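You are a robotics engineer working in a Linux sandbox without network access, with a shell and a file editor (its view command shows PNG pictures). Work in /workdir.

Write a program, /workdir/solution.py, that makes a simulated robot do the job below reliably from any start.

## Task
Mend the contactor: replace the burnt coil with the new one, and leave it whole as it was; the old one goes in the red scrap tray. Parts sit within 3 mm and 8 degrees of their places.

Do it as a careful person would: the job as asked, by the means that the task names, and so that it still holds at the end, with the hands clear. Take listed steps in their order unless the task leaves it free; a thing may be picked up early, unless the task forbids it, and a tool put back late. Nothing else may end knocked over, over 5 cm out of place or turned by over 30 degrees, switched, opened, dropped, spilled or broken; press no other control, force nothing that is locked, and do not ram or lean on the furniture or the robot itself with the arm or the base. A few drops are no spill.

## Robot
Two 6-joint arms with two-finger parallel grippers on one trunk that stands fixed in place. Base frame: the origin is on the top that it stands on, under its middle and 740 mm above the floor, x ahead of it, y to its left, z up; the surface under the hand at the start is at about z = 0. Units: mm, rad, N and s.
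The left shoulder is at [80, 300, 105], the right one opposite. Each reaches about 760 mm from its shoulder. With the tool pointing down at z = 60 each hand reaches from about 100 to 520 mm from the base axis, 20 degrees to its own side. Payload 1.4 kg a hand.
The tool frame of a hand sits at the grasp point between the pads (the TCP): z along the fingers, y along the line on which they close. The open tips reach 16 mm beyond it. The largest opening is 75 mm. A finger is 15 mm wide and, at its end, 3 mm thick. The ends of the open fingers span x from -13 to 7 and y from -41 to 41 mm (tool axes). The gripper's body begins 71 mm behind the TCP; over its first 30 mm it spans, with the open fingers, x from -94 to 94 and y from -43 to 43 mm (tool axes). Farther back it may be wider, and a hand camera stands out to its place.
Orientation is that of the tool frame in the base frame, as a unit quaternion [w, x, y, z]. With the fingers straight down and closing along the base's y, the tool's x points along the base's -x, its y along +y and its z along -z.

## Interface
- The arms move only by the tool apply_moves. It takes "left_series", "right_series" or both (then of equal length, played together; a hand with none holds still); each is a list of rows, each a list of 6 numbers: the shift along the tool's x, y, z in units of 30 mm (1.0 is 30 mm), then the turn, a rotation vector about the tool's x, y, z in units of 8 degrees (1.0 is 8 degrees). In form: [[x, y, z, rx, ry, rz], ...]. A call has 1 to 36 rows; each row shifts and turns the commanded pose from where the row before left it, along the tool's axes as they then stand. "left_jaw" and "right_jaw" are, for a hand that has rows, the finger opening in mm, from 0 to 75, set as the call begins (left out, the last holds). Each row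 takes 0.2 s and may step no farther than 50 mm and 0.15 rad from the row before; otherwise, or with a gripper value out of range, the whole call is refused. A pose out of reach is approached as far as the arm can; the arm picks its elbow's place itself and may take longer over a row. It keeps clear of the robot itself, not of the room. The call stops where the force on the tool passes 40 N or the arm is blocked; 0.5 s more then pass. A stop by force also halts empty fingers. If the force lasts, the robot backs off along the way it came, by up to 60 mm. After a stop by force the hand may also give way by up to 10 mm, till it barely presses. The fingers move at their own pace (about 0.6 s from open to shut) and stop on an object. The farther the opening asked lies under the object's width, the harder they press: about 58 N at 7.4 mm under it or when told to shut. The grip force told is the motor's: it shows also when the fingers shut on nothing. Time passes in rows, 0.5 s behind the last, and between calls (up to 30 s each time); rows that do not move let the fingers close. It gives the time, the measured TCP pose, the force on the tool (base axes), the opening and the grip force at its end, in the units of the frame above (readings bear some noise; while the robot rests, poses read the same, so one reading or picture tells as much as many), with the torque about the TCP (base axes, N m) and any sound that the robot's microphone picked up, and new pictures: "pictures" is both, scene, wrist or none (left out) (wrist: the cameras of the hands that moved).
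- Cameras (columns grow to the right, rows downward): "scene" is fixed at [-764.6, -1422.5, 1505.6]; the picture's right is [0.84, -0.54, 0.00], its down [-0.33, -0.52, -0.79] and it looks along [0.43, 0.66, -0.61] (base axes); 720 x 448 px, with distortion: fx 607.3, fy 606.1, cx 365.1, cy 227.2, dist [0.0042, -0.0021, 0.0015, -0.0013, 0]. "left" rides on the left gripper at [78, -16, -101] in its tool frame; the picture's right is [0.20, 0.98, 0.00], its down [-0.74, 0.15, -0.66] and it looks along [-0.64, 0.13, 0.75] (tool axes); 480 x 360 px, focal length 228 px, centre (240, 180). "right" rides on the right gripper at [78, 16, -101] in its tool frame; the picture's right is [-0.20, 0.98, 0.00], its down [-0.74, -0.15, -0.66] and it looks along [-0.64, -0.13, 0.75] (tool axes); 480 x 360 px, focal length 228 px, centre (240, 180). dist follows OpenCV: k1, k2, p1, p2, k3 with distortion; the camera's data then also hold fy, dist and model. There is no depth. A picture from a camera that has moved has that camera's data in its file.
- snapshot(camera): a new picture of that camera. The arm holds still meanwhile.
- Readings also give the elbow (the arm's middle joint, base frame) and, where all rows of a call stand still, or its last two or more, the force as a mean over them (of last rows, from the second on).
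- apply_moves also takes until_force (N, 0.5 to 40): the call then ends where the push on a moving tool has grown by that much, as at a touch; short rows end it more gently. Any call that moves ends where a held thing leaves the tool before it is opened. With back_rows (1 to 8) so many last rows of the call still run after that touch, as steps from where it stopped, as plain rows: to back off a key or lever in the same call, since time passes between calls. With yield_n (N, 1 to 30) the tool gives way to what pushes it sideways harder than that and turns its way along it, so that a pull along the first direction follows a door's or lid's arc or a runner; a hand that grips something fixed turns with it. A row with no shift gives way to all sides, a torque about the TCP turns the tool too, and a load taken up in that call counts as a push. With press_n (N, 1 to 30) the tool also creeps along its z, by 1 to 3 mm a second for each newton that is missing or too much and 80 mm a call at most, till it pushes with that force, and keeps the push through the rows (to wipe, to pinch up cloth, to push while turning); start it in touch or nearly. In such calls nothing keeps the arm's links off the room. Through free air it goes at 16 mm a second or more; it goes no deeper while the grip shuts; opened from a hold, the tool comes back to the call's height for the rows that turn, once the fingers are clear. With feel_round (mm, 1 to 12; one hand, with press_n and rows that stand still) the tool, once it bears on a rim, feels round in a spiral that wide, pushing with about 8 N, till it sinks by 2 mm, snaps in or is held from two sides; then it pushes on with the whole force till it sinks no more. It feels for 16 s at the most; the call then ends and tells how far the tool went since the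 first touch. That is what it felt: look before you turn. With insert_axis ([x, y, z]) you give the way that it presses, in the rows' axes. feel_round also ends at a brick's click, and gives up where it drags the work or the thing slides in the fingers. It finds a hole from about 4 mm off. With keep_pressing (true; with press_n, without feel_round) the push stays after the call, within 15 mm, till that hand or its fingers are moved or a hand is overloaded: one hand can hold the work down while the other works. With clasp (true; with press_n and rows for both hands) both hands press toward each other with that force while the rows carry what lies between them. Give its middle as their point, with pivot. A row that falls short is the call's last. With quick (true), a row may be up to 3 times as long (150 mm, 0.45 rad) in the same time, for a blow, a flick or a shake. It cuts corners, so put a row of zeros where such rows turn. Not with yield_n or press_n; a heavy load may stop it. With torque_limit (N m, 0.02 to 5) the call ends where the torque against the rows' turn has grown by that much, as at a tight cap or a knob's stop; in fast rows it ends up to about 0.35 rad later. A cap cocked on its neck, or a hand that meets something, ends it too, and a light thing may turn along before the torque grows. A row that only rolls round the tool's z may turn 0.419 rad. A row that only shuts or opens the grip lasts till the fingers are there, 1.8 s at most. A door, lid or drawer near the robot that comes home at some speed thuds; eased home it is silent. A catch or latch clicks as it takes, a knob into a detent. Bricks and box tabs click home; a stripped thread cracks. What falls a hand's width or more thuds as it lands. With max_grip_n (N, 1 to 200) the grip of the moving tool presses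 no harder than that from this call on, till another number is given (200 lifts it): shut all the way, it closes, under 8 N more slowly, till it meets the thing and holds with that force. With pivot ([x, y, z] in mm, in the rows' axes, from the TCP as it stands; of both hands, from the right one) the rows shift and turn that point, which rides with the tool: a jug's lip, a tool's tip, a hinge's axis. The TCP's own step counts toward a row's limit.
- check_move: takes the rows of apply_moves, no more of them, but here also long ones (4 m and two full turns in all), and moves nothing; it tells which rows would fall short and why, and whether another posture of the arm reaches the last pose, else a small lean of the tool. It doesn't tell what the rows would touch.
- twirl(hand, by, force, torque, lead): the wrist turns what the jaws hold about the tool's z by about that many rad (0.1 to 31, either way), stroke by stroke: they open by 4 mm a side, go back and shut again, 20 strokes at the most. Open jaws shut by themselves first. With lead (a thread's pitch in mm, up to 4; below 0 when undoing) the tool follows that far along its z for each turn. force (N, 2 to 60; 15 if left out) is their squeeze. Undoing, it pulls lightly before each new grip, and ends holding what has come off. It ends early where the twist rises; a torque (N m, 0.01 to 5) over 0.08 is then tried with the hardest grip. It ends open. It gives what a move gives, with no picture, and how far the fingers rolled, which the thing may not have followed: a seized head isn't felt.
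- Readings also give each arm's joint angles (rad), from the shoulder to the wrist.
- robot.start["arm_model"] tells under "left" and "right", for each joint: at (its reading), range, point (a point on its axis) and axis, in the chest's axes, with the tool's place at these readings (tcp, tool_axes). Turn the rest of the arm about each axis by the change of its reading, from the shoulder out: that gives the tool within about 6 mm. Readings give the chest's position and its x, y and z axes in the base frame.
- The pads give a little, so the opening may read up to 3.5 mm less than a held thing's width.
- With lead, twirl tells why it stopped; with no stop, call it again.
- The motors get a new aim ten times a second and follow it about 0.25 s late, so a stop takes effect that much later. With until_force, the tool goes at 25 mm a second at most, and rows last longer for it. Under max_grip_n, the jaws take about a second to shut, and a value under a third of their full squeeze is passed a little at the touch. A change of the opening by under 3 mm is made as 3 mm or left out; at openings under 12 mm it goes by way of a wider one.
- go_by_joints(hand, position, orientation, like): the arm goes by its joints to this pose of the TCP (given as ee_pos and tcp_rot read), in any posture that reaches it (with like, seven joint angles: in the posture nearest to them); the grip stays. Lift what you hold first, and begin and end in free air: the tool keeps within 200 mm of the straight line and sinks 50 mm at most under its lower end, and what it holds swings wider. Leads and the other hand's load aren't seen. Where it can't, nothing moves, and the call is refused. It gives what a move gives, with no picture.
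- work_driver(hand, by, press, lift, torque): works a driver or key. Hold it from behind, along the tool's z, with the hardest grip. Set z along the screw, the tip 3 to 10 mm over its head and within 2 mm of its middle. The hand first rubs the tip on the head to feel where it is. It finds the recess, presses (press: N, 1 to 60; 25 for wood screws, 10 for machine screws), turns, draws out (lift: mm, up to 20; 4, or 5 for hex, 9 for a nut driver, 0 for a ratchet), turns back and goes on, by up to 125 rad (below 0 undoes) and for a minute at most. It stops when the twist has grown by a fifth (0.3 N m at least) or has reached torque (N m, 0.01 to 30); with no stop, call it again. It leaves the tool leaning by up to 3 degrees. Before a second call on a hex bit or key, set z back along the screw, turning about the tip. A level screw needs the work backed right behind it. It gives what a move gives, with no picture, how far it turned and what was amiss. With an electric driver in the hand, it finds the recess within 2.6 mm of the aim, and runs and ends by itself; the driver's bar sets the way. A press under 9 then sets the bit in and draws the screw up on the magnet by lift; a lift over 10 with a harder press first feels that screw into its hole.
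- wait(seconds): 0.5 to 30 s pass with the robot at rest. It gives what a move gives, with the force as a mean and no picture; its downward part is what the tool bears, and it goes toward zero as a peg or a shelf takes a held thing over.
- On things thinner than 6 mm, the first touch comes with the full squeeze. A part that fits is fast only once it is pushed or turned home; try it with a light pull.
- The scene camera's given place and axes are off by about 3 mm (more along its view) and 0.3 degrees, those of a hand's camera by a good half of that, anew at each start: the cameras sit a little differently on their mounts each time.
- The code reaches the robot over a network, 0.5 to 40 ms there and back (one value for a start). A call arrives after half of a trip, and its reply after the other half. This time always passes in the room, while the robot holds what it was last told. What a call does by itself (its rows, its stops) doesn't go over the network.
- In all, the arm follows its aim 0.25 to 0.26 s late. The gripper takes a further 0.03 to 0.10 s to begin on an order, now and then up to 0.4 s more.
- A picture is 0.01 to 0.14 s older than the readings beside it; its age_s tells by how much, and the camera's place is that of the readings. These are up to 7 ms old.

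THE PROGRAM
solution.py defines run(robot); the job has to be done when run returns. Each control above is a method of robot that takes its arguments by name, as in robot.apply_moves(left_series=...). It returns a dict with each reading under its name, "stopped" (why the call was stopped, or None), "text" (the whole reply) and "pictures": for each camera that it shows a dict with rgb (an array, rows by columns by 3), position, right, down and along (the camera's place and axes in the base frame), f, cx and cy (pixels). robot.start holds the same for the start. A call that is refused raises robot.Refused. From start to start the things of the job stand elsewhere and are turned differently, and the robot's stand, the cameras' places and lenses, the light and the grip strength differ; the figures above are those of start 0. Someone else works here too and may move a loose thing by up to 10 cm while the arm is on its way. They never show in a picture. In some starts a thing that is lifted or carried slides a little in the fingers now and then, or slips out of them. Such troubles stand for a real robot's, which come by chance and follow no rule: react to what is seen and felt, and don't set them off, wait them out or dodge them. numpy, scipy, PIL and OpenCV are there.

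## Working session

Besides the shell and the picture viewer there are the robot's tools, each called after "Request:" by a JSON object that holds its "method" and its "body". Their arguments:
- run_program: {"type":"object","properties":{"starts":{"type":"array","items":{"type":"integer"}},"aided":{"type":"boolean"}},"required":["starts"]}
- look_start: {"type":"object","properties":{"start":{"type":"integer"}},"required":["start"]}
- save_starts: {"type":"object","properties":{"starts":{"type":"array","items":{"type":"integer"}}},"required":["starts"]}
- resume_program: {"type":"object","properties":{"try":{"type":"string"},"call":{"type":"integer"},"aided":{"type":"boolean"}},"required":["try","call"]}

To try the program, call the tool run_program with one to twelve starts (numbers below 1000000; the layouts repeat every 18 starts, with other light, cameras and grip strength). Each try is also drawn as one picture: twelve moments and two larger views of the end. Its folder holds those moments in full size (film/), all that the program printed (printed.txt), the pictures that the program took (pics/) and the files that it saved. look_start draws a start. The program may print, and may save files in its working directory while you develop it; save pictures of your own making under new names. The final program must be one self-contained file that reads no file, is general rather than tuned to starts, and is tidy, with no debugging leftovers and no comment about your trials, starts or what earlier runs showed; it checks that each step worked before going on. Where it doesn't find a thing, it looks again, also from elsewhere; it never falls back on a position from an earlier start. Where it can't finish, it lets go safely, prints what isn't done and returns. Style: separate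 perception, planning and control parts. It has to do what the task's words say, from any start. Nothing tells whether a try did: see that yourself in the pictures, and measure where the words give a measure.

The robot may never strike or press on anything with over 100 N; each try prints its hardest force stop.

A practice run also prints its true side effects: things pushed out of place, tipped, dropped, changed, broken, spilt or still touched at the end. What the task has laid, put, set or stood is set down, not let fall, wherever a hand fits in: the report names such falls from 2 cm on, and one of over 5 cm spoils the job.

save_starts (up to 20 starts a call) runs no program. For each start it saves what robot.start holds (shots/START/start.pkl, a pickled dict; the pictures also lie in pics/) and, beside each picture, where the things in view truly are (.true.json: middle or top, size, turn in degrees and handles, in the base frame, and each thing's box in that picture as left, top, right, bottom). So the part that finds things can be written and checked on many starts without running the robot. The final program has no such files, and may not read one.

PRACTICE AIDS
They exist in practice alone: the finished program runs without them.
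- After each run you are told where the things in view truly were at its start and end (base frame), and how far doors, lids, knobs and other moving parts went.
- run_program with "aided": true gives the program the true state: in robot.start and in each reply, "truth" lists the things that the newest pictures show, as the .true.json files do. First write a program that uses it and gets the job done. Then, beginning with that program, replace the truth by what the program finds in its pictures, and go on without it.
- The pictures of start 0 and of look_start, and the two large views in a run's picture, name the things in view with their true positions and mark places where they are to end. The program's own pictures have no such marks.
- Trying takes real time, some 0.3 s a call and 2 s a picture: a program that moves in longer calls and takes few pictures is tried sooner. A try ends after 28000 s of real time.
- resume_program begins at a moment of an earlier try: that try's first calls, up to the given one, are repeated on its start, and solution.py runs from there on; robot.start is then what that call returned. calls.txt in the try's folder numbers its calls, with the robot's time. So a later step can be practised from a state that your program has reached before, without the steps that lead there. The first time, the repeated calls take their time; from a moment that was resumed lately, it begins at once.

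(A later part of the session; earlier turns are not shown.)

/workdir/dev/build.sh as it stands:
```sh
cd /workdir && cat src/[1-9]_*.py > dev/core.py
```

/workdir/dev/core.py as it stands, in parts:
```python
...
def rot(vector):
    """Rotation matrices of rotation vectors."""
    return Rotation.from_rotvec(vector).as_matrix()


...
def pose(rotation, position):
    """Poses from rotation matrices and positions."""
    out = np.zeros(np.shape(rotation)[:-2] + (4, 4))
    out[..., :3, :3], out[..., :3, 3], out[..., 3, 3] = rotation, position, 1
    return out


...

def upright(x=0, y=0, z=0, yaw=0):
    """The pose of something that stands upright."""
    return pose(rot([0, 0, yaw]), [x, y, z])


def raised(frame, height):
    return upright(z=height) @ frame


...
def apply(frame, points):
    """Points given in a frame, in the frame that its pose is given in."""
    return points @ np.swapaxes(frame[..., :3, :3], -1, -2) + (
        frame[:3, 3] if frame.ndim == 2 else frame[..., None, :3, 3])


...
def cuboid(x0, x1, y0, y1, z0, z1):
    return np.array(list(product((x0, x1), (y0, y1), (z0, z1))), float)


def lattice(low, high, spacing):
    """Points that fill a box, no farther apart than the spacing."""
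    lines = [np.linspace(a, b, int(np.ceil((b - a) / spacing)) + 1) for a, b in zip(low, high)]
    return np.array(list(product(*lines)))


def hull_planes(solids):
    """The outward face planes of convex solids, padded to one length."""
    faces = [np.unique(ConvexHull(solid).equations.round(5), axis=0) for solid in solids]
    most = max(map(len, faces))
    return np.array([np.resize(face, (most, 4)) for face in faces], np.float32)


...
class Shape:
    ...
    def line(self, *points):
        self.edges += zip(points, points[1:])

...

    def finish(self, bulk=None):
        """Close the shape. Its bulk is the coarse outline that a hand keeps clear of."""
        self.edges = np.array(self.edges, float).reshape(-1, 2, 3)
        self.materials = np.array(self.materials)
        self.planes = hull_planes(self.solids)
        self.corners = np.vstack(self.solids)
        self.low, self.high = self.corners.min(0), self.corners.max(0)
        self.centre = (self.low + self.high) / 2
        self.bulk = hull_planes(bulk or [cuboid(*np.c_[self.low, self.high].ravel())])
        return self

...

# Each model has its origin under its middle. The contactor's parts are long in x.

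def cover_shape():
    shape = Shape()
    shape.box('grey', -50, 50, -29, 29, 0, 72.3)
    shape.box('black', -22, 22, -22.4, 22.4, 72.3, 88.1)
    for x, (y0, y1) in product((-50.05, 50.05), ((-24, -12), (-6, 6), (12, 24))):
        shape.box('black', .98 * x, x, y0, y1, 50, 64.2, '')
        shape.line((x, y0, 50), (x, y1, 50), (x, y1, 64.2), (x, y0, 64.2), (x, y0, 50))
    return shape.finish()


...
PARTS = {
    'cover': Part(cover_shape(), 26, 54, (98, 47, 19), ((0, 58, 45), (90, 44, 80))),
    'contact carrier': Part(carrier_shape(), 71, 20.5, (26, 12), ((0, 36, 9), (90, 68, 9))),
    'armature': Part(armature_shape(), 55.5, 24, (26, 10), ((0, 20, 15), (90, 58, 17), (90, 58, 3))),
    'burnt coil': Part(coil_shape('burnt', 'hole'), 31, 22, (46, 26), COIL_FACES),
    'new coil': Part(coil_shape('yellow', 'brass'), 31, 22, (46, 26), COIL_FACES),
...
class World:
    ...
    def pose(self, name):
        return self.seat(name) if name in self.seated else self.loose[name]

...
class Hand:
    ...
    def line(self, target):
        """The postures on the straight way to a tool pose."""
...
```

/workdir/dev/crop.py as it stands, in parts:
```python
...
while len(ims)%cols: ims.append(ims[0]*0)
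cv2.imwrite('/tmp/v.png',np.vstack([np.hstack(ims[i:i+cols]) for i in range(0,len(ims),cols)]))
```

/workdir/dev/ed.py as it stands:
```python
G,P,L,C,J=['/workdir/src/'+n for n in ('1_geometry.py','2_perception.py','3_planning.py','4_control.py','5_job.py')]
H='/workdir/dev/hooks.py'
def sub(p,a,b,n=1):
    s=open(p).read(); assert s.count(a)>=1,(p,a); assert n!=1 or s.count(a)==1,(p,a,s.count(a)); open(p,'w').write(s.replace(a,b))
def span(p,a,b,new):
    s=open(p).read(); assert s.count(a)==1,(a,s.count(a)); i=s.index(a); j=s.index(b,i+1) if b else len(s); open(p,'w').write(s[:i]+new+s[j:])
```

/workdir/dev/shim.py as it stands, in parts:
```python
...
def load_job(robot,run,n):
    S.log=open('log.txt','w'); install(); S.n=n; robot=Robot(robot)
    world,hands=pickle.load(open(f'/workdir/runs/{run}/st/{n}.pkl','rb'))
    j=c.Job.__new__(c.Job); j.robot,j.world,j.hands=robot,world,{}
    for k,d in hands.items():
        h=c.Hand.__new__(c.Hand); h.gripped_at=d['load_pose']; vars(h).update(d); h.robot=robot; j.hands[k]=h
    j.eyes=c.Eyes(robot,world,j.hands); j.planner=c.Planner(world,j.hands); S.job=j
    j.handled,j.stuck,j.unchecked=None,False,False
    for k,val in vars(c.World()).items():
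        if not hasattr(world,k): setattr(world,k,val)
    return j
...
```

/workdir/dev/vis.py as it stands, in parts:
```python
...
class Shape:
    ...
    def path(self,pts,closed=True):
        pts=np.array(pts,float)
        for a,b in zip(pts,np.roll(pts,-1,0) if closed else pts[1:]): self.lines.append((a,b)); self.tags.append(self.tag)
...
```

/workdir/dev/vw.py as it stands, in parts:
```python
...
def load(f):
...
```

```bash
cd /workdir; ls runs | tr '\n' ' '; echo; for d in runs/0[12]*; do if [ -f $d/log.txt ]; then grep -H -E "STOP.*left the tool|TROUBLE.*slipped" $d/log.txt | grep TROUBLE | sed -E 's/ +/ /g; s/runs.//; s/.log.txt//' | cut -c1-140; fi; done
```

```text
002_start3 003_start3 004_start3 005_start3 006_start3 007_start1 007_start10 007_start14 007_start16 007_start4 007_start7 010_start3 011_start3 012_start20 012_start3 013_start0 013_start3 013_start4 013_start8 014_start0 014_start1 014_start10 014_start11 014_start12 014_start2 014_start4 014_start5 014_start6 014_start7 014_start8 014_start9 015_start6 016_start6 017_start6 018_start12 018_start7 019_start3 019_start7 020_start3 021_start0 021_start1 021_start11 021_start13 021_start14 021_start15 021_start16 021_start17 021_start2 021_start4 021_start7 021_start9 022_start0 022_start14 022_start7 
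014_start0:[ 48 t 101.5] TROUBLE Slipped('the contact carrier slipped out of the fingers')
014_start1:[201 t 352.0] TROUBLE Slipped('the cover slipped out of the fingers')
014_start5:[ 45 t 100.0] TROUBLE Slipped('the contact carrier slipped out of the fingers')
014_start6:[ 28 t 68.0] TROUBLE Slipped('the cover slipped out of the fingers')
021_start0:[ 27 t 66.1] TROUBLE Trouble('the cover slipped out of the fingers')
021_start13:[ 27 t 68.1] TROUBLE Trouble('the cover slipped out of the fingers')
021_start15:[122 t 238.8] TROUBLE Trouble('the armature slipped out of the fingers')
021_start17:[139 t 278.9] TROUBLE Trouble('the armature slipped out of the fingers')
021_start4:[ 25 t 65.2] TROUBLE Trouble('the cover slipped out of the fingers')
021_start4:[206 t 457.3] TROUBLE Trouble('the armature slipped out of the fingers')
021_start9:[131 t 259.4] TROUBLE Trouble('the armature slipped out of the fingers')
021_start9:[291 t 685.6] TROUBLE Trouble('the armature slipped out of the fingers')
021_start9:[356 t 832.7] TROUBLE Trouble('the armature slipped out of the fingers')
```

```bash
cd /workdir; for s in 9 4; do echo == $s; grep TROUBLE runs/021_start$s/log.txt | sed -E 's/ +/ /g' | cut -c1-150; done; dev/ar 021_start9 1 6 30
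```

```text
== 9
[131 t 259.4] TROUBLE Trouble('the armature slipped out of the fingers')
[146 t 297.9] TROUBLE Trouble('the armature does not show where it should')
[192 t 398.7] TROUBLE Trouble('the armature does not show where it should')
[207 t 441.1] TROUBLE Trouble('the armature does not show where it should')
[222 t 485.4] TROUBLE Trouble('the armature does not show where it should')
[237 t 528.4] TROUBLE Trouble('the armature does not show where it should')
[252 t 575.1] TROUBLE Trouble('the armature does not show where it should')
[267 t 621.7] TROUBLE Trouble('the armature does not show where it should')
[291 t 685.6] TROUBLE Trouble('the armature slipped out of the fingers')
[325 t 762.2] TROUBLE Trouble('the armature does not show where it should')
[356 t 832.7] TROUBLE Trouble('the armature slipped out of the fingers')
== 4
[ 25 t 65.2] TROUBLE Trouble('the cover slipped out of the fingers')
[ 40 t 116.7] TROUBLE Trouble('the cover does not show where it should')
[ 54 t 170.5] TROUBLE Trouble('the cover does not show where it should')
[206 t 457.3] TROUBLE Trouble('the armature slipped out of the fingers')
[221 t 492.6] TROUBLE Trouble('no hand can take the armature to the bench')
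[224 t 498.9] TROUBLE Trouble('no hand can take the armature to the bench')
[226 t 502.1] TROUBLE Trouble('no hand can take the armature to the bench')
[228 t 505.2] TROUBLE Trouble('no hand can take the armature to the bench')
[230 t 508.4] TROUBLE Trouble('no hand can take the armature to the bench')
[232 t 511.6] TROUBLE Trouble('no hand can take the armature to the bench')
[234 t 514.8] TROUBLE Trouble('no hand can take the armature to the bench')
[236 t 517.9] TROUBLE Trouble('no hand can take the armature to the bench')
[238 t 521.1] TROUBLE Trouble('no hand can take the armature to the bench')
[240 t 524.3] TROUBLE Trouble('no hand can take the armature to the bench')
[242 t 527.4] TROUBLE Trouble('no hand can take the armature to the bench')
[244 t 530.6] TROUBLE Trouble('no hand can take the armature to the bench')
[125] locate armature r25 merit 5.0 score 2.10 q 0.61 n 117 [187.74 -99.98 -0.2 ] yaw -61.0 tilt 0.3 ERR [-0.5 -0. -0.7] yaw -0.5 0.2s
[126] move left 13r d=[10.39 2.48 41.02] uf6 -> [ 182.5 -101.3 25.7] F[-0.2 -0.2 0.7] w38.1 g0.1 
[127] refine armature q 0.66 n 136 rel [ 0.9 1.28 -0.26] [0.07 0.2 0.65] ERR [ 1. -0.2 -1. ] yaw 0.1
[128] move left 5r d=[-2.13 3.27 -6.48] -> [183.4 -98.4 25.8] F[0. 0.2 0.3] w38.1 g0.1 
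[129] move left 4r d=[0. 0. 0.] {'left_jaw': 10.0} -> [183.9 -98.2 25.8] F[-0.8 -0.7 -0.3] w19.6 g56.5 
[130] move left 6r d=[-12.19 -1.38 -34.27] -> [183.1 -96.9 48.1] F[-0.7 0.2 -2. ] w19.6 g56.4 
[130] > fit_in left
[131] move left 19r d=[-11.49 185.82 -50.5 ] -> [275. 3.9 128.5] F[ 1.9 -2.4 0.4] w10.1 g0.2 STOP stopped in row 14 (left hand): the held thing left the tool; the commanded pose is now the m
[131] TROUBLE Trouble('the armature slipped out of the fingers')
[131] > recover
[132] move left 4r d=[-0.69 0.42 -1.92] -> [274.8 4. 128.4] F[ 0.1 -0.7 -0.9] w10.1 g0.0 
[133] move left 6r d=[ -7.54 -1.31 -31.36] -> [274.9 4.3 163. ] F[-1.4 1.5 -0.8] w10.1 g0.0 
[134] move right 4r d=[-0.6 0.36 3.29] -> [ 205.2 -403.4 182.2] F[-0.1 0.2 0.5] w64.1 g0.0 
[134] > hunt armature
[134] > look_round 0
[136] move left 10r d=[14.26 23.68 6.33] -> [277.4 30. 154.7] F[-1.9 0.5 -0.9] w10.1 g0.2 
[138] move left 19r d=[ 280.72 281.81 -111.22] -> [208.8 398.9 186.7] F[1.3 0.2 0.2] w10.1 g0.1 
[140] move right 19r d=[-133.48 385.48 73.61] -> [264.9 -20.4 148.6] F[-1.8 -1.8 -1.1] w64.1 g0.0 
[142] locate armature r220 merit 5.1 score 3.29 q 0.67 n 56 [295.7 -50.58 18.39] yaw -61.6 tilt 55.4 ERR [ 7.7 -12.4 -5.1] yaw 27.9 5.3s
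[142] locate armature r50 merit 3.1 score 0.97 q 0.45 n 119 [273.81 15.26 51.43] yaw 84.6 tilt 65.2 ERR [-12.7 34.2 29.6] yaw -5.9 3.1s
[142] locate armature r50 merit 2.5 score 1.25 q 0.26 n 146 [302.37 -22.14 49.72] yaw -137.6 tilt 79.3 ERR [ 5.2 14.9 34.8] yaw 41.9 3.0s
[142] locate armature r50 merit 1.6 score 0.08 q 0.31 n 126 [319.5 11.7 116.74] yaw -159.5 tilt 89.3 ERR [25.2 50.6 99.9] yaw 20.0 2.8s
[142] transfers ['armature', 'bench'] 4 plans 1.1s
[142] plan cost 45.4 right w58 grip-tilt 145 bench target [ 185.76 -171.02 14.37] yaw -0.0 tilt 78.5
[142] plan cost 46.0 right w58 grip-tilt 150 bench target [ 185.76 -171.02 14.37] yaw -0.0 tilt 78.5
[144] move right 4r d=[0. 0. 0.] {'right_jaw': 75.0} -> [264.2 -19.9 148.3] F[ 0.2 -1.6 -1.2] w75.0 g0.0 
[145] move right 13r d=[ -9.61 -129.76 15.74] -> [ 330.2 -124. 88.7] F[-0.1 0.2 1.2] w75.0 g0.1 
[146] locate armature r20 merit 3.1 score 0.91 q 0.54 n 63 [289.34 -28.17 27.84] yaw 94.1 tilt 32.8 ERR [ 1.7 -5.4 1.2] yaw 3.5 0.9s
[146] TROUBLE Trouble('the armature does not show where it should')
[146] > recover
[147] move left 4r d=[-2.53 2.23 -0.44] -> [208.8 399. 186.7] F[-0.3 0.1 0.3] w10.1 g0.0 
[148] move right 4r d=[-0.38 0.14 2.43] -> [ 330. -124. 87.3] F[-0.1 0.5 0.3] w75.0 g0.0 
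[148] > hunt armature
[148] > look_round 0
[150] move right 14r d=[-15.6 65.69 -32.09] -> [299.7 -78.4 146.4] F[1.1 0.8 0.9] w75.0 g0.1 
[152] move right 18r d=[ 309.86 -195.02 -88.73] -> [ 203.4 -402.8 181.2] F[1. 0.3 1.5] w75.0 g0.0 
[154] move left 21r d=[-162.15 -401.42 101.23] -> [247.8 -9.5 142.7] F[ 0.8 1.6 -1.6] w10.1 g0.0 
[156] locate armature r220 merit 5.6 score 2.96 q 0.63 n 123 [283.79 -31.26 10.71] yaw 98.1 tilt 89.9 ERR [ 5.1 -1.4 -6.3] yaw 7.4 3.8s
[156] locate armature r50 merit 2.4 score 0.56 q 0.43 n 72 [273.71 -3.19 46.05] yaw 92.3 tilt 8.1 ERR [-16.3 23.7 17.7] yaw 1.6 2.8s
[156] locate armature r50 merit 2.4 score 0.22 q 0.47 n 114 [352.53 -3.85 81.34] yaw -90.8 tilt 62.2 ERR [52.5 23.7 59. ] yaw -1.4 3.0s
[156] locate armature r50 merit 1.8 score 0.16 q 0.31 n 219 [263. 17.6 140.96] yaw -145.7 tilt 81.3 ERR [-35.9 52.8 125.7] yaw 33.7 2.8s
[156] transfers ['armature', 'bench'] 8 plans 0.3s
[156] plan cost 33.7 right w58 grip-tilt 90 bench target [ 191.97 -109.09 10. ] yaw 30.0 tilt 90.0
[156] plan cost 34.7 right w58 grip-tilt 110 bench target [ 191.97 -109.09 10. ] yaw 30.0 tilt 90.0
[157] move left 20r d=[ 172.86 391.21 -104.2 ] -> [211.3 399.9 186.7] F[ 0.6 -0.8 2. ] w10.1 g0.1 
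[159] move right 18r d=[-84.08 340.6 146.76] -> [287.2 -52. 110.6] F[-2.6 -3.2 -2.2] w75.0 g0.0 
[160] locate armature r20 merit 3.8 score 1.20 q 0.54 n 121 [280.65 -29.54 11.83] yaw 99.5 tilt 88.3 ERR [ 1.8 0.4 -4.8] yaw 8.9 1.3s
[161] move right 7r d=[ 9.2 2.62 50.69] -> [280.7 -40.2 66.2] F[ 0.2 -0.5 0.4] w75.0 g0.0 
```

```bash
cd /workdir; ls runs/021_start9/vw | sed -n 45,75p | tr '\n' ' '; cat > dev/raw.py <<'E'
"""raw.py run n... : montage of saved raw views"""
import sys,glob,pickle,cv2,numpy as np
run=glob.glob('/workdir/runs/'+sys.argv[1])[0]; ims=[]
for n in sys.argv[2:]:
    for f in sorted(glob.glob(f'{run}/vw/{int(n):03d}_*.pkl')):
        d=pickle.load(open(f,'rb')); im=cv2.imdecode(d['pic']['png'],1)[:,:,::-1].copy()
        im=cv2.resize(im,(600,450),interpolation=cv2.INTER_CUBIC); cv2.putText(im,f.split('/')[-1][:-4],(5,20),0,.6,(0,0,255),2); ims.append(im)
while len(ims)%3: ims.append(np.zeros_like(ims[0]))
cv2.imwrite('/tmp/v.png',np.vstack([np.hstack(ims[i:i+3]) for i in range(0,len(ims),3)]))
E
python dev/raw.py 021_start9 137 141 146 151 155 160
```

```text
203_left.pkl 204_scene.pkl 207_left.pkl 214_right.pkl 217_right.pkl 218_scene.pkl 222_left.pkl 229_right.pkl 233_left.pkl 234_scene.pkl 237_left.pkl 244_right.pkl 248_left.pkl 249_scene.pkl 252_left.pkl 259_right.pkl 262_right.pkl 263_scene.pkl 267_left.pkl 274_right.pkl 278_left.pkl 279_scene.pkl 283_right.pkl 286_right.pkl 288_right.pkl 297_right.pkl 301_left.pkl 302_scene.pkl 307_right.pkl 310_right.pkl 312_right.pkl 
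```

View /tmp/v.png

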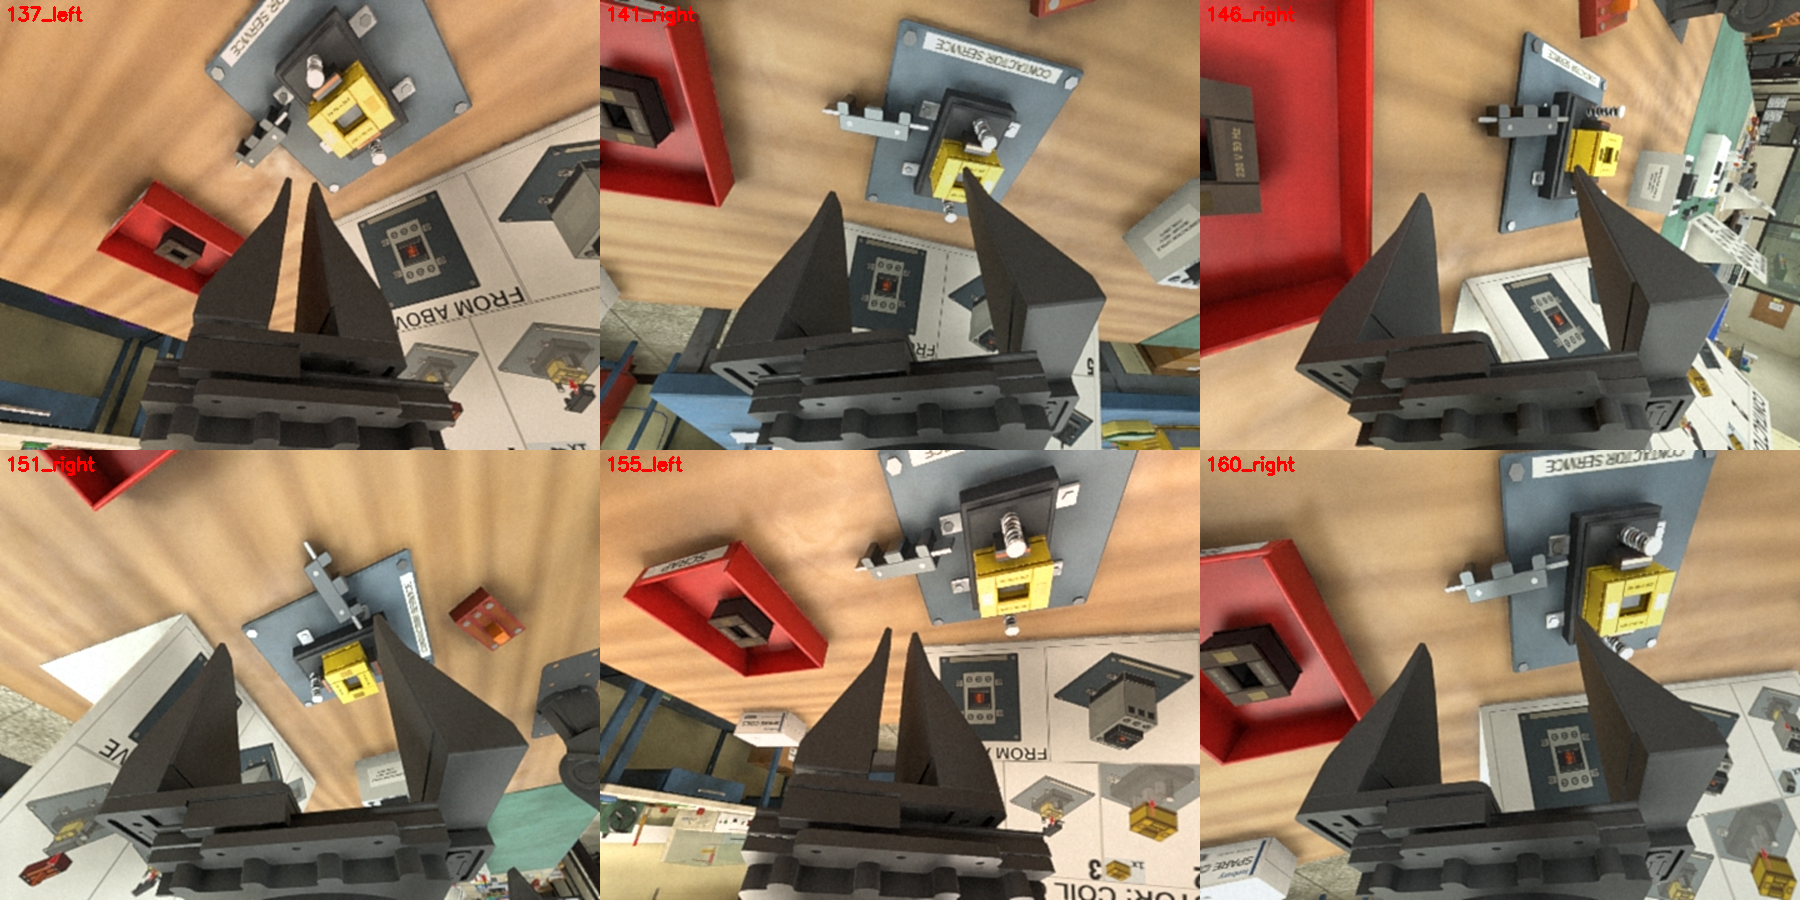

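```bash
cd /workdir; mkdir -p dev/old/src_021; cp src/* dev/old/src_021/; cp dev/hooks.py dev/old/src_021/hooks.txt; cat dev/startcheck.py dev/show.py; ls shots | tr '\n' ' '; python - <<'E'
import sys,pickle; sys.path.insert(0,'/workdir/dev')
import core
d=pickle.load(open('/workdir/runs/021_start9/vw/141_right.pkl','rb'))
for k,t in d['truth'].items(): print(t)
E
```

```text
import sys,pickle,json,glob,types,time; sys.path.insert(0,'/workdir/dev')
import numpy as np, core as c
np.set_printoptions(precision=1,suppress=True,linewidth=200)
NAMES={'cover':'contactor cover','armature':'steel armature','scrap tray':'red scrap tray','leaflet':'contactor leaflet'}
def job(s):
    st=pickle.load(open(f'/workdir/shots/{s}/start.pkl','rb'))
    truth={}
    for f in glob.glob(f'/workdir/shots/{s}/**/*.true.json',recursive=True):
        d=json.load(open(f))
        for t in (d if isinstance(d,list) else d.get('things',[])):
            if 'centre' in t or 'middle' in t: truth[t['name']]=t
    return c.Job(types.SimpleNamespace(start=st,Refused=Exception)),st,truth
if __name__=='__main__':
    for s in map(int,sys.argv[1:]):
        j,st,truth=job(s); e,w=j.eyes,j.world; P=st['pictures']
        e.find_leaflet([e.view(n,p) for n,p in P.items()])
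        views=[e.view(n,p) for n,p in P.items()]
        if not e.find_contactor(views): print(s,'no contactor'); continue
        views=[e.view(n,p) for n,p in P.items()]
        out=[f'{s:2d}']
        for name in ('scrap tray','new coil'):
            ss=c.locate(views,c.SHAPES[name],w.calibration.contactor[:3,3],420,c.turns(range(0,180,15)),w.bodies(name))
            t=truth.get(NAMES.get(name,name)); ctr=np.array(t['centre'] if t and 'centre' in t else t['middle'] if t else [9e3]*3)
            good=[x for x in ss if np.linalg.norm((x.match.pose[:3,3]-ctr)[:2])<25]; bad=[x for x in ss if x not in good] if 0 else [x for x in ss if np.linalg.norm((x.match.pose[:3,3]-ctr)[:2])>=25]
            g,b=c.best_of(good),c.best_of(bad)
            out.append(f'{name}: good {g.merit:4.1f} (s {g.score:4.1f} q {g.match.quality:.2f} n {g.match.support:3.0f}) bad {b.merit:4.1f}')
            if g.merit>2: w.put(name,g.match.pose)
        print(' | '.join(out),flush=True)
import cv2,numpy as np
import core as c
def draw(view,items,k=2,g=.85):
    im=cv2.resize(view.image[:,:,::-1].clip(0,255),None,fx=k,fy=k,interpolation=cv2.INTER_CUBIC).clip(0,255); im=(255*(im/255.)**g).astype(np.uint8)
    for shape,T,others in items:
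        P,nor,w,m=c.edge_points(view,shape,T,others)
        if not len(P): continue
        u=view.project(P)[0]; off,st=c.edge_evidence(view,u,nor,m,1.5); q=(st*np.exp(-.5*(off/.7)**2)).max(1)
        for p,a,b in zip(u,q,w): cv2.circle(im,tuple(((p+.5)*k*8-4).astype(int)),8,(255,255,0) if b<1 else (0,255,0) if a>.4 else (255,0,255),-1,cv2.LINE_AA,3)
    return im
def sheet(ims,cols,out='/tmp/v.png'):
    ims=list(ims)
    while len(ims)%cols: ims.append(ims[0]*0)
    cv2.imwrite(out,np.vstack([np.hstack(ims[i:i+cols]) for i in range(0,len(ims),cols)]))
0 1 10 11 12 13 14 15 16 17 18 19 2 20 21 22 23 24 25 26 27 28 29 3 30 31 32 33 34 35 36 37 38 39 4 40 41 42 43 44 45 46 47 48 49 5 50 51 52 53 6 7 8 9 {'name': 'new coil', 'centre': [300.0, 50.0, 46.0], 'size': [46.0, 38.0, 30.0], 'yaw': -89.0, 'tilt': 0, 'foot_top_z': [31.0, 61.0]}
{'name': 'contact carrier', 'centre': [160.0, 84.0, 20.0], 'size': [36.0, 68.0, 40.0], 'yaw': -151.0, 'tilt': 0, 'foot_top_z': [0.0, 40.0]}
{'name': 'contactor cover', 'centre': [331.0, 347.0, 44.0], 'size': [58.0, 100.0, 88.0], 'yaw': -90.0, 'tilt': 0, 'foot_top_z': [0.0, 88.0]}
{'name': 'red scrap tray', 'centre': [320.0, -220.0, 20.0], 'size': [120.0, 150.0, 40.0], 'yaw': -90.0, 'tilt': 0, 'foot_top_z': [0.0, 40.0]}
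{'name': 'contactor leaflet', 'centre': [543.0, 134.0, 133.0], 'size': [420.0, 193.0, 265.0], 'yaw': -97.0, 'tilt': 0, 'foot_top_z': [0.0, 265.0]}
{'name': 'steel armature', 'centre': [283.0, -29.0, 17.0], 'size': [20.0, 88.0, 23.0], 'yaw': -90.0, 'tilt': 88, 'foot_top_z': [-3.0, 38.0]}
{'name': 'burnt coil', 'centre': [319.0, -220.0, 18.0], 'size': [46.0, 38.0, 30.0], 'yaw': 0.0, 'tilt': 0, 'foot_top_z': [3.0, 33.0]}
```

```bash
cd /workdir/dev; export OMP_NUM_THREADS=1 OPENBLAS_NUM_THREADS=1; (time python startcheck.py $(seq 0 26) > /tmp/sc_a.txt) 2>&1 | grep real & python startcheck.py $(seq 27 53) > /tmp/sc_b.txt; wait; cat /tmp/sc_a.txt /tmp/sc_b.txt > old/startcheck_021.txt; cat old/startcheck_021.txt | cut -c1-150 | sed -E 's/ +/ /g'
```

```text
real	5m23.880s
 0 | scrap tray: good 6.4 (s 1.9 q 0.86 n 223) bad -9.0 | new coil: good 2.1 (s 1.0 q 0.66 n 11) bad -9.0
 1 | scrap tray: good 6.5 (s 2.5 q 0.77 n 217) bad -9.0 | new coil: good 2.8 (s 1.0 q 0.65 n 25) bad -9.0
 2 | scrap tray: good 5.1 (s 1.9 q 0.60 n 221) bad -9.0 | new coil: good 3.8 (s 1.7 q 0.52 n 59) bad -9.0
 3 | scrap tray: good 7.1 (s 2.6 q 0.88 n 218) bad -9.0 | new coil: good 4.6 (s 1.8 q 0.66 n 73) bad -9.0
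 4 | scrap tray: good 5.4 (s 1.4 q 0.79 n 161) bad -9.0 | new coil: good 3.8 (s 1.7 q 0.49 n 74) bad -9.0
 5 | scrap tray: good 5.9 (s 2.8 q 0.65 n 227) bad 5.0 | new coil: good 4.6 (s 2.0 q 0.60 n 76) bad -9.0
 6 | scrap tray: good 6.7 (s 2.2 q 0.86 n 216) bad -9.0 | new coil: good 3.0 (s 1.0 q 0.59 n 36) bad -9.0
 7 | scrap tray: good 5.6 (s 1.2 q 0.85 n 182) bad -9.0 | new coil: good 3.2 (s 1.3 q 0.44 n 84) bad -9.0
 8 | scrap tray: good 6.8 (s 2.9 q 0.80 n 276) bad -9.0 | new coil: good 3.9 (s 1.9 q 0.47 n 74) bad -9.0
 9 | scrap tray: good 5.5 (s 0.8 q 0.89 n 218) bad -9.0 | new coil: good 3.7 (s 1.9 q 0.47 n 58) bad -9.0
10 | scrap tray: good 5.2 (s 0.7 q 0.86 n 215) bad 3.4 | new coil: good 3.8 (s 1.7 q 0.50 n 62) bad -9.0
11 | scrap tray: good 5.6 (s 2.4 q 0.63 n 166) bad -9.0 | new coil: good 4.1 (s 1.8 q 0.56 n 67) bad -9.0
12 | scrap tray: good 6.4 (s 2.8 q 0.74 n 228) bad -9.0 | new coil: good 4.1 (s 1.9 q 0.54 n 75) bad -9.0
13 | scrap tray: good 5.2 (s 1.0 q 0.84 n 148) bad 3.5 | new coil: good 5.6 (s 2.6 q 0.67 n 107) bad -9.0
14 | scrap tray: good 4.1 (s 1.5 q 0.49 n 249) bad -9.0 | new coil: good 4.0 (s 1.6 q 0.54 n 95) bad -9.0
15 | scrap tray: good 5.8 (s 1.9 q 0.77 n 174) bad 4.4 | new coil: good 4.0 (s 1.8 q 0.54 n 60) bad -9.0
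16 | scrap tray: good 6.9 (s 2.6 q 0.83 n 236) bad -9.0 | new coil: good 4.1 (s 1.9 q 0.52 n 72) bad -9.0
17 | scrap tray: good 6.9 (s 2.8 q 0.82 n 260) bad 3.8 | new coil: good 4.9 (s 1.9 q 0.65 n 89) bad -9.0
18 | scrap tray: good 6.8 (s 2.5 q 0.82 n 219) bad -9.0 | new coil: good 4.2 (s 1.8 q 0.62 n 58) bad -9.0
19 | scrap tray: good 5.4 (s 0.5 q 0.92 n 226) bad 2.7 | new coil: good 4.2 (s 1.9 q 0.55 n 68) bad -9.0
20 | scrap tray: good 5.8 (s 1.5 q 0.81 n 222) bad -9.0 | new coil: good 3.8 (s 1.8 q 0.61 n 35) bad -9.0
21 | scrap tray: good 6.7 (s 2.3 q 0.84 n 225) bad -9.0 | new coil: good 4.0 (s 1.8 q 0.53 n 70) bad -9.0
22 | scrap tray: good 5.2 (s 2.0 q 0.64 n 154) bad 4.3 | new coil: good 4.1 (s 1.8 q 0.59 n 58) bad -9.0
23 | scrap tray: good 6.3 (s 2.7 q 0.72 n 223) bad -9.0 | new coil: good 4.1 (s 1.9 q 0.51 n 74) bad -9.0
24 | scrap tray: good 6.9 (s 2.2 q 0.89 n 215) bad -9.0 | new coil: good 1.2 (s 0.3 q 0.57 n 10) bad -9.0
25 | scrap tray: good 7.0 (s 2.5 q 0.89 n 177) bad -9.0 | new coil: good 4.1 (s 1.8 q 0.57 n 57) bad -9.0
26 | scrap tray: good 4.1 (s 0.4 q 0.69 n 280) bad 1.8 | new coil: good 3.8 (s 1.8 q 0.60 n 40) bad -9.0
27 | scrap tray: good 6.9 (s 2.4 q 0.86 n 218) bad -9.0 | new coil: good -9.0 (s -9.0 q 0.00 n 0) bad 0.0
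28 | scrap tray: good 5.6 (s 0.7 q 0.94 n 216) bad -9.0 | new coil: good 2.7 (s 1.4 q 0.37 n 44) bad -9.0
29 | scrap tray: good 5.8 (s 2.2 q 0.70 n 168) bad 4.2 | new coil: good 3.4 (s 1.8 q 0.48 n 41) bad -9.0
30 | scrap tray: good 6.5 (s 2.8 q 0.75 n 228) bad -9.0 | new coil: good 3.7 (s 1.8 q 0.44 n 71) bad -9.0
31 | scrap tray: good 4.0 (s 0.4 q 0.72 n 147) bad 1.0 | new coil: good 4.9 (s 2.1 q 0.61 n 93) bad -9.0
32 | scrap tray: good 6.0 (s 2.5 q 0.65 n 251) bad -9.0 | new coil: good 3.7 (s 1.8 q 0.43 n 78) bad -9.0
33 | scrap tray: good 5.2 (s 1.7 q 0.68 n 200) bad 1.7 | new coil: good 3.8 (s 1.8 q 0.59 n 38) bad -9.0
34 | scrap tray: good 6.9 (s 2.4 q 0.85 n 238) bad -9.0 | new coil: good 4.0 (s 1.9 q 0.49 n 72) bad -9.0
35 | scrap tray: good 6.9 (s 3.4 q 0.83 n 260) bad -9.0 | new coil: good 4.8 (s 2.0 q 0.63 n 93) bad -9.0
36 | scrap tray: good 6.8 (s 2.0 q 0.90 n 224) bad -9.0 | new coil: good 4.4 (s 1.8 q 0.61 n 72) bad -9.0
37 | scrap tray: good 4.8 (s 2.2 q 0.54 n 122) bad -9.0 | new coil: good 3.2 (s 1.5 q 0.45 n 44) bad -9.0
38 | scrap tray: good 5.3 (s 2.2 q 0.58 n 218) bad -9.0 | new coil: good 4.1 (s 1.7 q 0.60 n 61) bad -9.0
39 | scrap tray: good 6.6 (s 2.2 q 0.84 n 219) bad -9.0 | new coil: good 3.6 (s 1.9 q 0.60 n 28) bad -9.0
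40 | scrap tray: good 4.8 (s 2.1 q 0.54 n 145) bad -9.0 | new coil: good 4.2 (s 1.9 q 0.58 n 58) bad -9.0
41 | scrap tray: good 6.1 (s 2.7 q 0.69 n 226) bad 5.2 | new coil: good 4.0 (s 2.0 q 0.52 n 50) bad -9.0
42 | scrap tray: good 7.1 (s 2.3 q 0.92 n 216) bad -9.0 | new coil: good 3.6 (s 1.6 q 0.49 n 59) bad -9.0
43 | scrap tray: good 6.5 (s 2.5 q 0.77 n 178) bad -9.0 | new coil: good 3.7 (s 1.9 q 0.46 n 58) bad -9.0
44 | scrap tray: good 6.7 (s 3.1 q 0.78 n 280) bad 5.5 | new coil: good 2.7 (s 1.1 q 0.42 n 45) bad -9.0
45 | scrap tray: good 5.3 (s 1.2 q 0.79 n 223) bad 1.1 | new coil: good 4.3 (s 2.0 q 0.57 n 62) bad -9.0
46 | scrap tray: good 6.2 (s 2.2 q 0.76 n 218) bad -9.0 | new coil: good 2.3 (s 0.6 q 0.72 n 19) bad -9.0
47 | scrap tray: good 5.6 (s 2.1 q 0.68 n 167) bad 4.2 | new coil: good 4.1 (s 1.9 q 0.52 n 68) bad -9.0
48 | scrap tray: good 6.5 (s 2.6 q 0.75 n 228) bad 4.0 | new coil: good 4.0 (s 1.8 q 0.50 n 81) bad -9.0
49 | scrap tray: good 5.6 (s 1.2 q 0.88 n 147) bad -9.0 | new coil: good 5.3 (s 2.5 q 0.60 n 106) bad -9.0
50 | scrap tray: good 6.0 (s 2.7 q 0.66 n 254) bad -9.0 | new coil: good 4.8 (s 1.9 q 0.65 n 94) bad -9.0
51 | scrap tray: good 6.2 (s 2.0 q 0.83 n 175) bad 2.0 | new coil: good 4.2 (s 1.8 q 0.59 n 58) bad -9.0
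52 | scrap tray: good 6.9 (s 2.8 q 0.83 n 234) bad -9.0 | new coil: good 4.1 (s 1.8 q 0.57 n 57) bad -9.0
53 no contactor
```

```bash
cd /workdir/dev; cat > /tmp/e1.py <<'E'
import sys; sys.path.insert(0,'/workdir/dev')
from ed import *
# ---------- geometry
span(G,"    def finish(self, bulk=None):","# Each model has its origin",'''    def finish(self, bulk=None, hollow=None):
        """Close the shape. Its bulk is the coarse outline that a hand keeps clear of."""
        self.edges = np.array(self.edges, float).reshape(-1, 2, 3)
        self.materials = np.array(self.materials)
        self.planes = hull_planes(self.solids)
        self.corners = np.vstack(self.solids)
        self.low, self.high = self.corners.min(0), self.corners.max(0)
        self.centre, self.size = (self.low + self.high) / 2, (self.high - self.low).max()
        self.bulk = hull_planes(bulk or [cuboid(*np.c_[self.low, self.high].ravel())])
        self.hollow = hollow
        return self

    @cached_property
    def skin(self):
        """Points all over a shape that is made of boxes."""
        points = []
        for solid in self.solids:
            low, high = solid.min(0), solid.max(0)
            filling = lattice(low, high, 3 + self.size / 16)
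            points += list(filling[((filling == low) | (filling == high)).any(1)])
        points = np.unique(np.round(points, 1), axis=0)
        if self.hollow is not None:
            planes = hull_planes([self.hollow])[0]
            points = points[(points @ planes[:, :3].T + planes[:, 3]).max(1) > 0]
        return points

    def levels(self, frame):
        """The heights of its lowest and its highest point at a pose."""
        heights = apply(frame, self.corners)[:, 2]
        return heights.min(), heights.max()

    def resting(self, turn):
        """The pose, turned so, in which it touches the bench with its middle over the origin."""
        frame = pose(turn, -turn @ self.centre)
        return raised(frame, -self.levels(frame)[0])

    def tipping(self, stance, axis):
        """How far it can be leaned from a stance about a level axis, and still drop back."""
        angles = np.arange(0, 1.6, .03)
        ups = (rot(np.outer(angles, axis)) @ stance[:3, :3])[:, 2]
        heights = ((self.skin.mean(0) - self.corners) @ ups.T).max(0)
        return angles[np.argmax(np.diff(heights) < 0)]

    @cached_property
    def stances(self):
        """The poses about the origin in which it rests firmly on the bench, upright first."""
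        downs = np.unique(hull_planes([self.corners])[0, :, :3].round(1), axis=0)
        turns = [Rotation.align_vectors((0, 0, -1), down)[0].as_matrix()
                 for down in sorted(downs, key=lambda down: down[2])]
        return [stance for stance in map(self.resting, turns) if min(
            self.tipping(stance, way * axis) for way in (-1, 1) for axis in np.eye(3)[:2]) > .05]


''')
sub(G,'''        shape.line((x, y0, 50), (x, y1, 50), (x, y1, 64.2), (x, y0, 64.2), (x, y0, 50))
    return shape.finish()''','''        shape.line((x, y0, 50), (x, y1, 50), (x, y1, 64.2), (x, y0, 64.2), (x, y0, 50))
    return shape.finish(hollow=np.r_[cuboid(-46, 46, -26, 26, -1, 0), cuboid(-20, 20, -20, 20, 0, 80)])''')
sub(G,'''def upright(x=0, y=0, z=0, yaw=0):
    """The pose of something that stands upright."""
    return pose(rot([0, 0, yaw]), [x, y, z])
''','''def upright(x=0, y=0, z=0, yaw=0):
    """The poses of things that stand upright."""
    *position, yaw = np.broadcast_arrays(x, y, z, yaw)
    turns = rot(np.outer(yaw, (0, 0, 1))).reshape(yaw.shape + (3, 3))
    return pose(turns, np.stack(position, -1))
''')
E
python /tmp/e1.py; sh build.sh; python - <<'E'
import core as c,numpy as np
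np.set_printoptions(precision=2,suppress=True)
for n,p in c.PARTS.items():
    s=p.shape; print(n,len(s.skin),s.skin.mean(0))
    for st in s.stances: print('   up',st[2,:3],'tips',[round(np.degrees(s.tipping(st,w*a))) for w in (-1,1) for a in np.eye(3)[:2]])
import timeit
print(timeit.timeit(lambda:c.upright(1,2,3,.4),number=1000))
print(c.upright(1,2,3,.4))
E
```

```text
cover 544 [ 0.   -0.   49.09]
   up [0. 0. 1.] tips [31, 45, 31, 45]
   up [1. 0. 0.] tips [31, 24, 31, 45]
   up [0. 1. 0.] tips [60, 60, 60, 60]
   up [ 0. -1.  0.] tips [60, 60, 60, 60]
   up [-1.  0.  0.] tips [31, 45, 31, 24]
   up [-0.  0. -1.] tips [29, 65, 29, 65]
contact carrier 346 [ 0.    0.   14.63]
   up [0. 0. 1.] tips [52, 67, 52, 67]
   up [1. 0. 0.] tips [28, 7, 28, 24]
   up [0. 1. 0.] tips [40, 62, 12, 62]
   up [ 0. -1.  0.] tips [12, 62, 40, 62]
   up [-1.  0.  0.] tips [28, 24, 28, 7]
   up [ 0.    0.85 -0.53] tips [19, 64, 46, 64]
   up [ 0.   -0.85 -0.53] tips [46, 64, 19, 64]
   up [-0.  0. -1.] tips [12, 12, 12, 12]
armature 194 [-0.    0.   10.46]
   up [0. 0. 1.] tips [43, 88, 43, 88]
   up [0. 1. 0.] tips [46, 81, 52, 81]
   up [ 0. -1.  0.] tips [52, 81, 46, 81]
burnt coil 370 [ 0.  -0.  18.1]
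   up [0. 0. 1.] tips [52, 46, 52, 46]
   up [1. 0. 0.] tips [50, 33, 50, 43]
   up [0. 1. 0.] tips [38, 40, 28, 40]
   up [ 0. -1.  0.] tips [28, 40, 38, 40]
   up [-1.  0.  0.] tips [50, 43, 50, 33]
   up [-0.  0. -1.] tips [62, 58, 62, 58]
new coil 370 [ 0.  -0.  18.1]
   up [0. 0. 1.] tips [52, 46, 52, 46]
   up [1. 0. 0.] tips [50, 33, 50, 43]
   up [0. 1. 0.] tips [38, 40, 28, 40]
   up [ 0. -1.  0.] tips [28, 40, 38, 40]
   up [-1.  0.  0.] tips [50, 43, 50, 33]
   up [-0.  0. -1.] tips [62, 58, 62, 58]
0.01419478000025265
[[ 0.92 -0.39  0.    1.  ]
 [ 0.39  0.92  0.    2.  ]
 [ 0.    0.    1.    3.  ]
 [ 0.    0.    0.    1.  ]]
```

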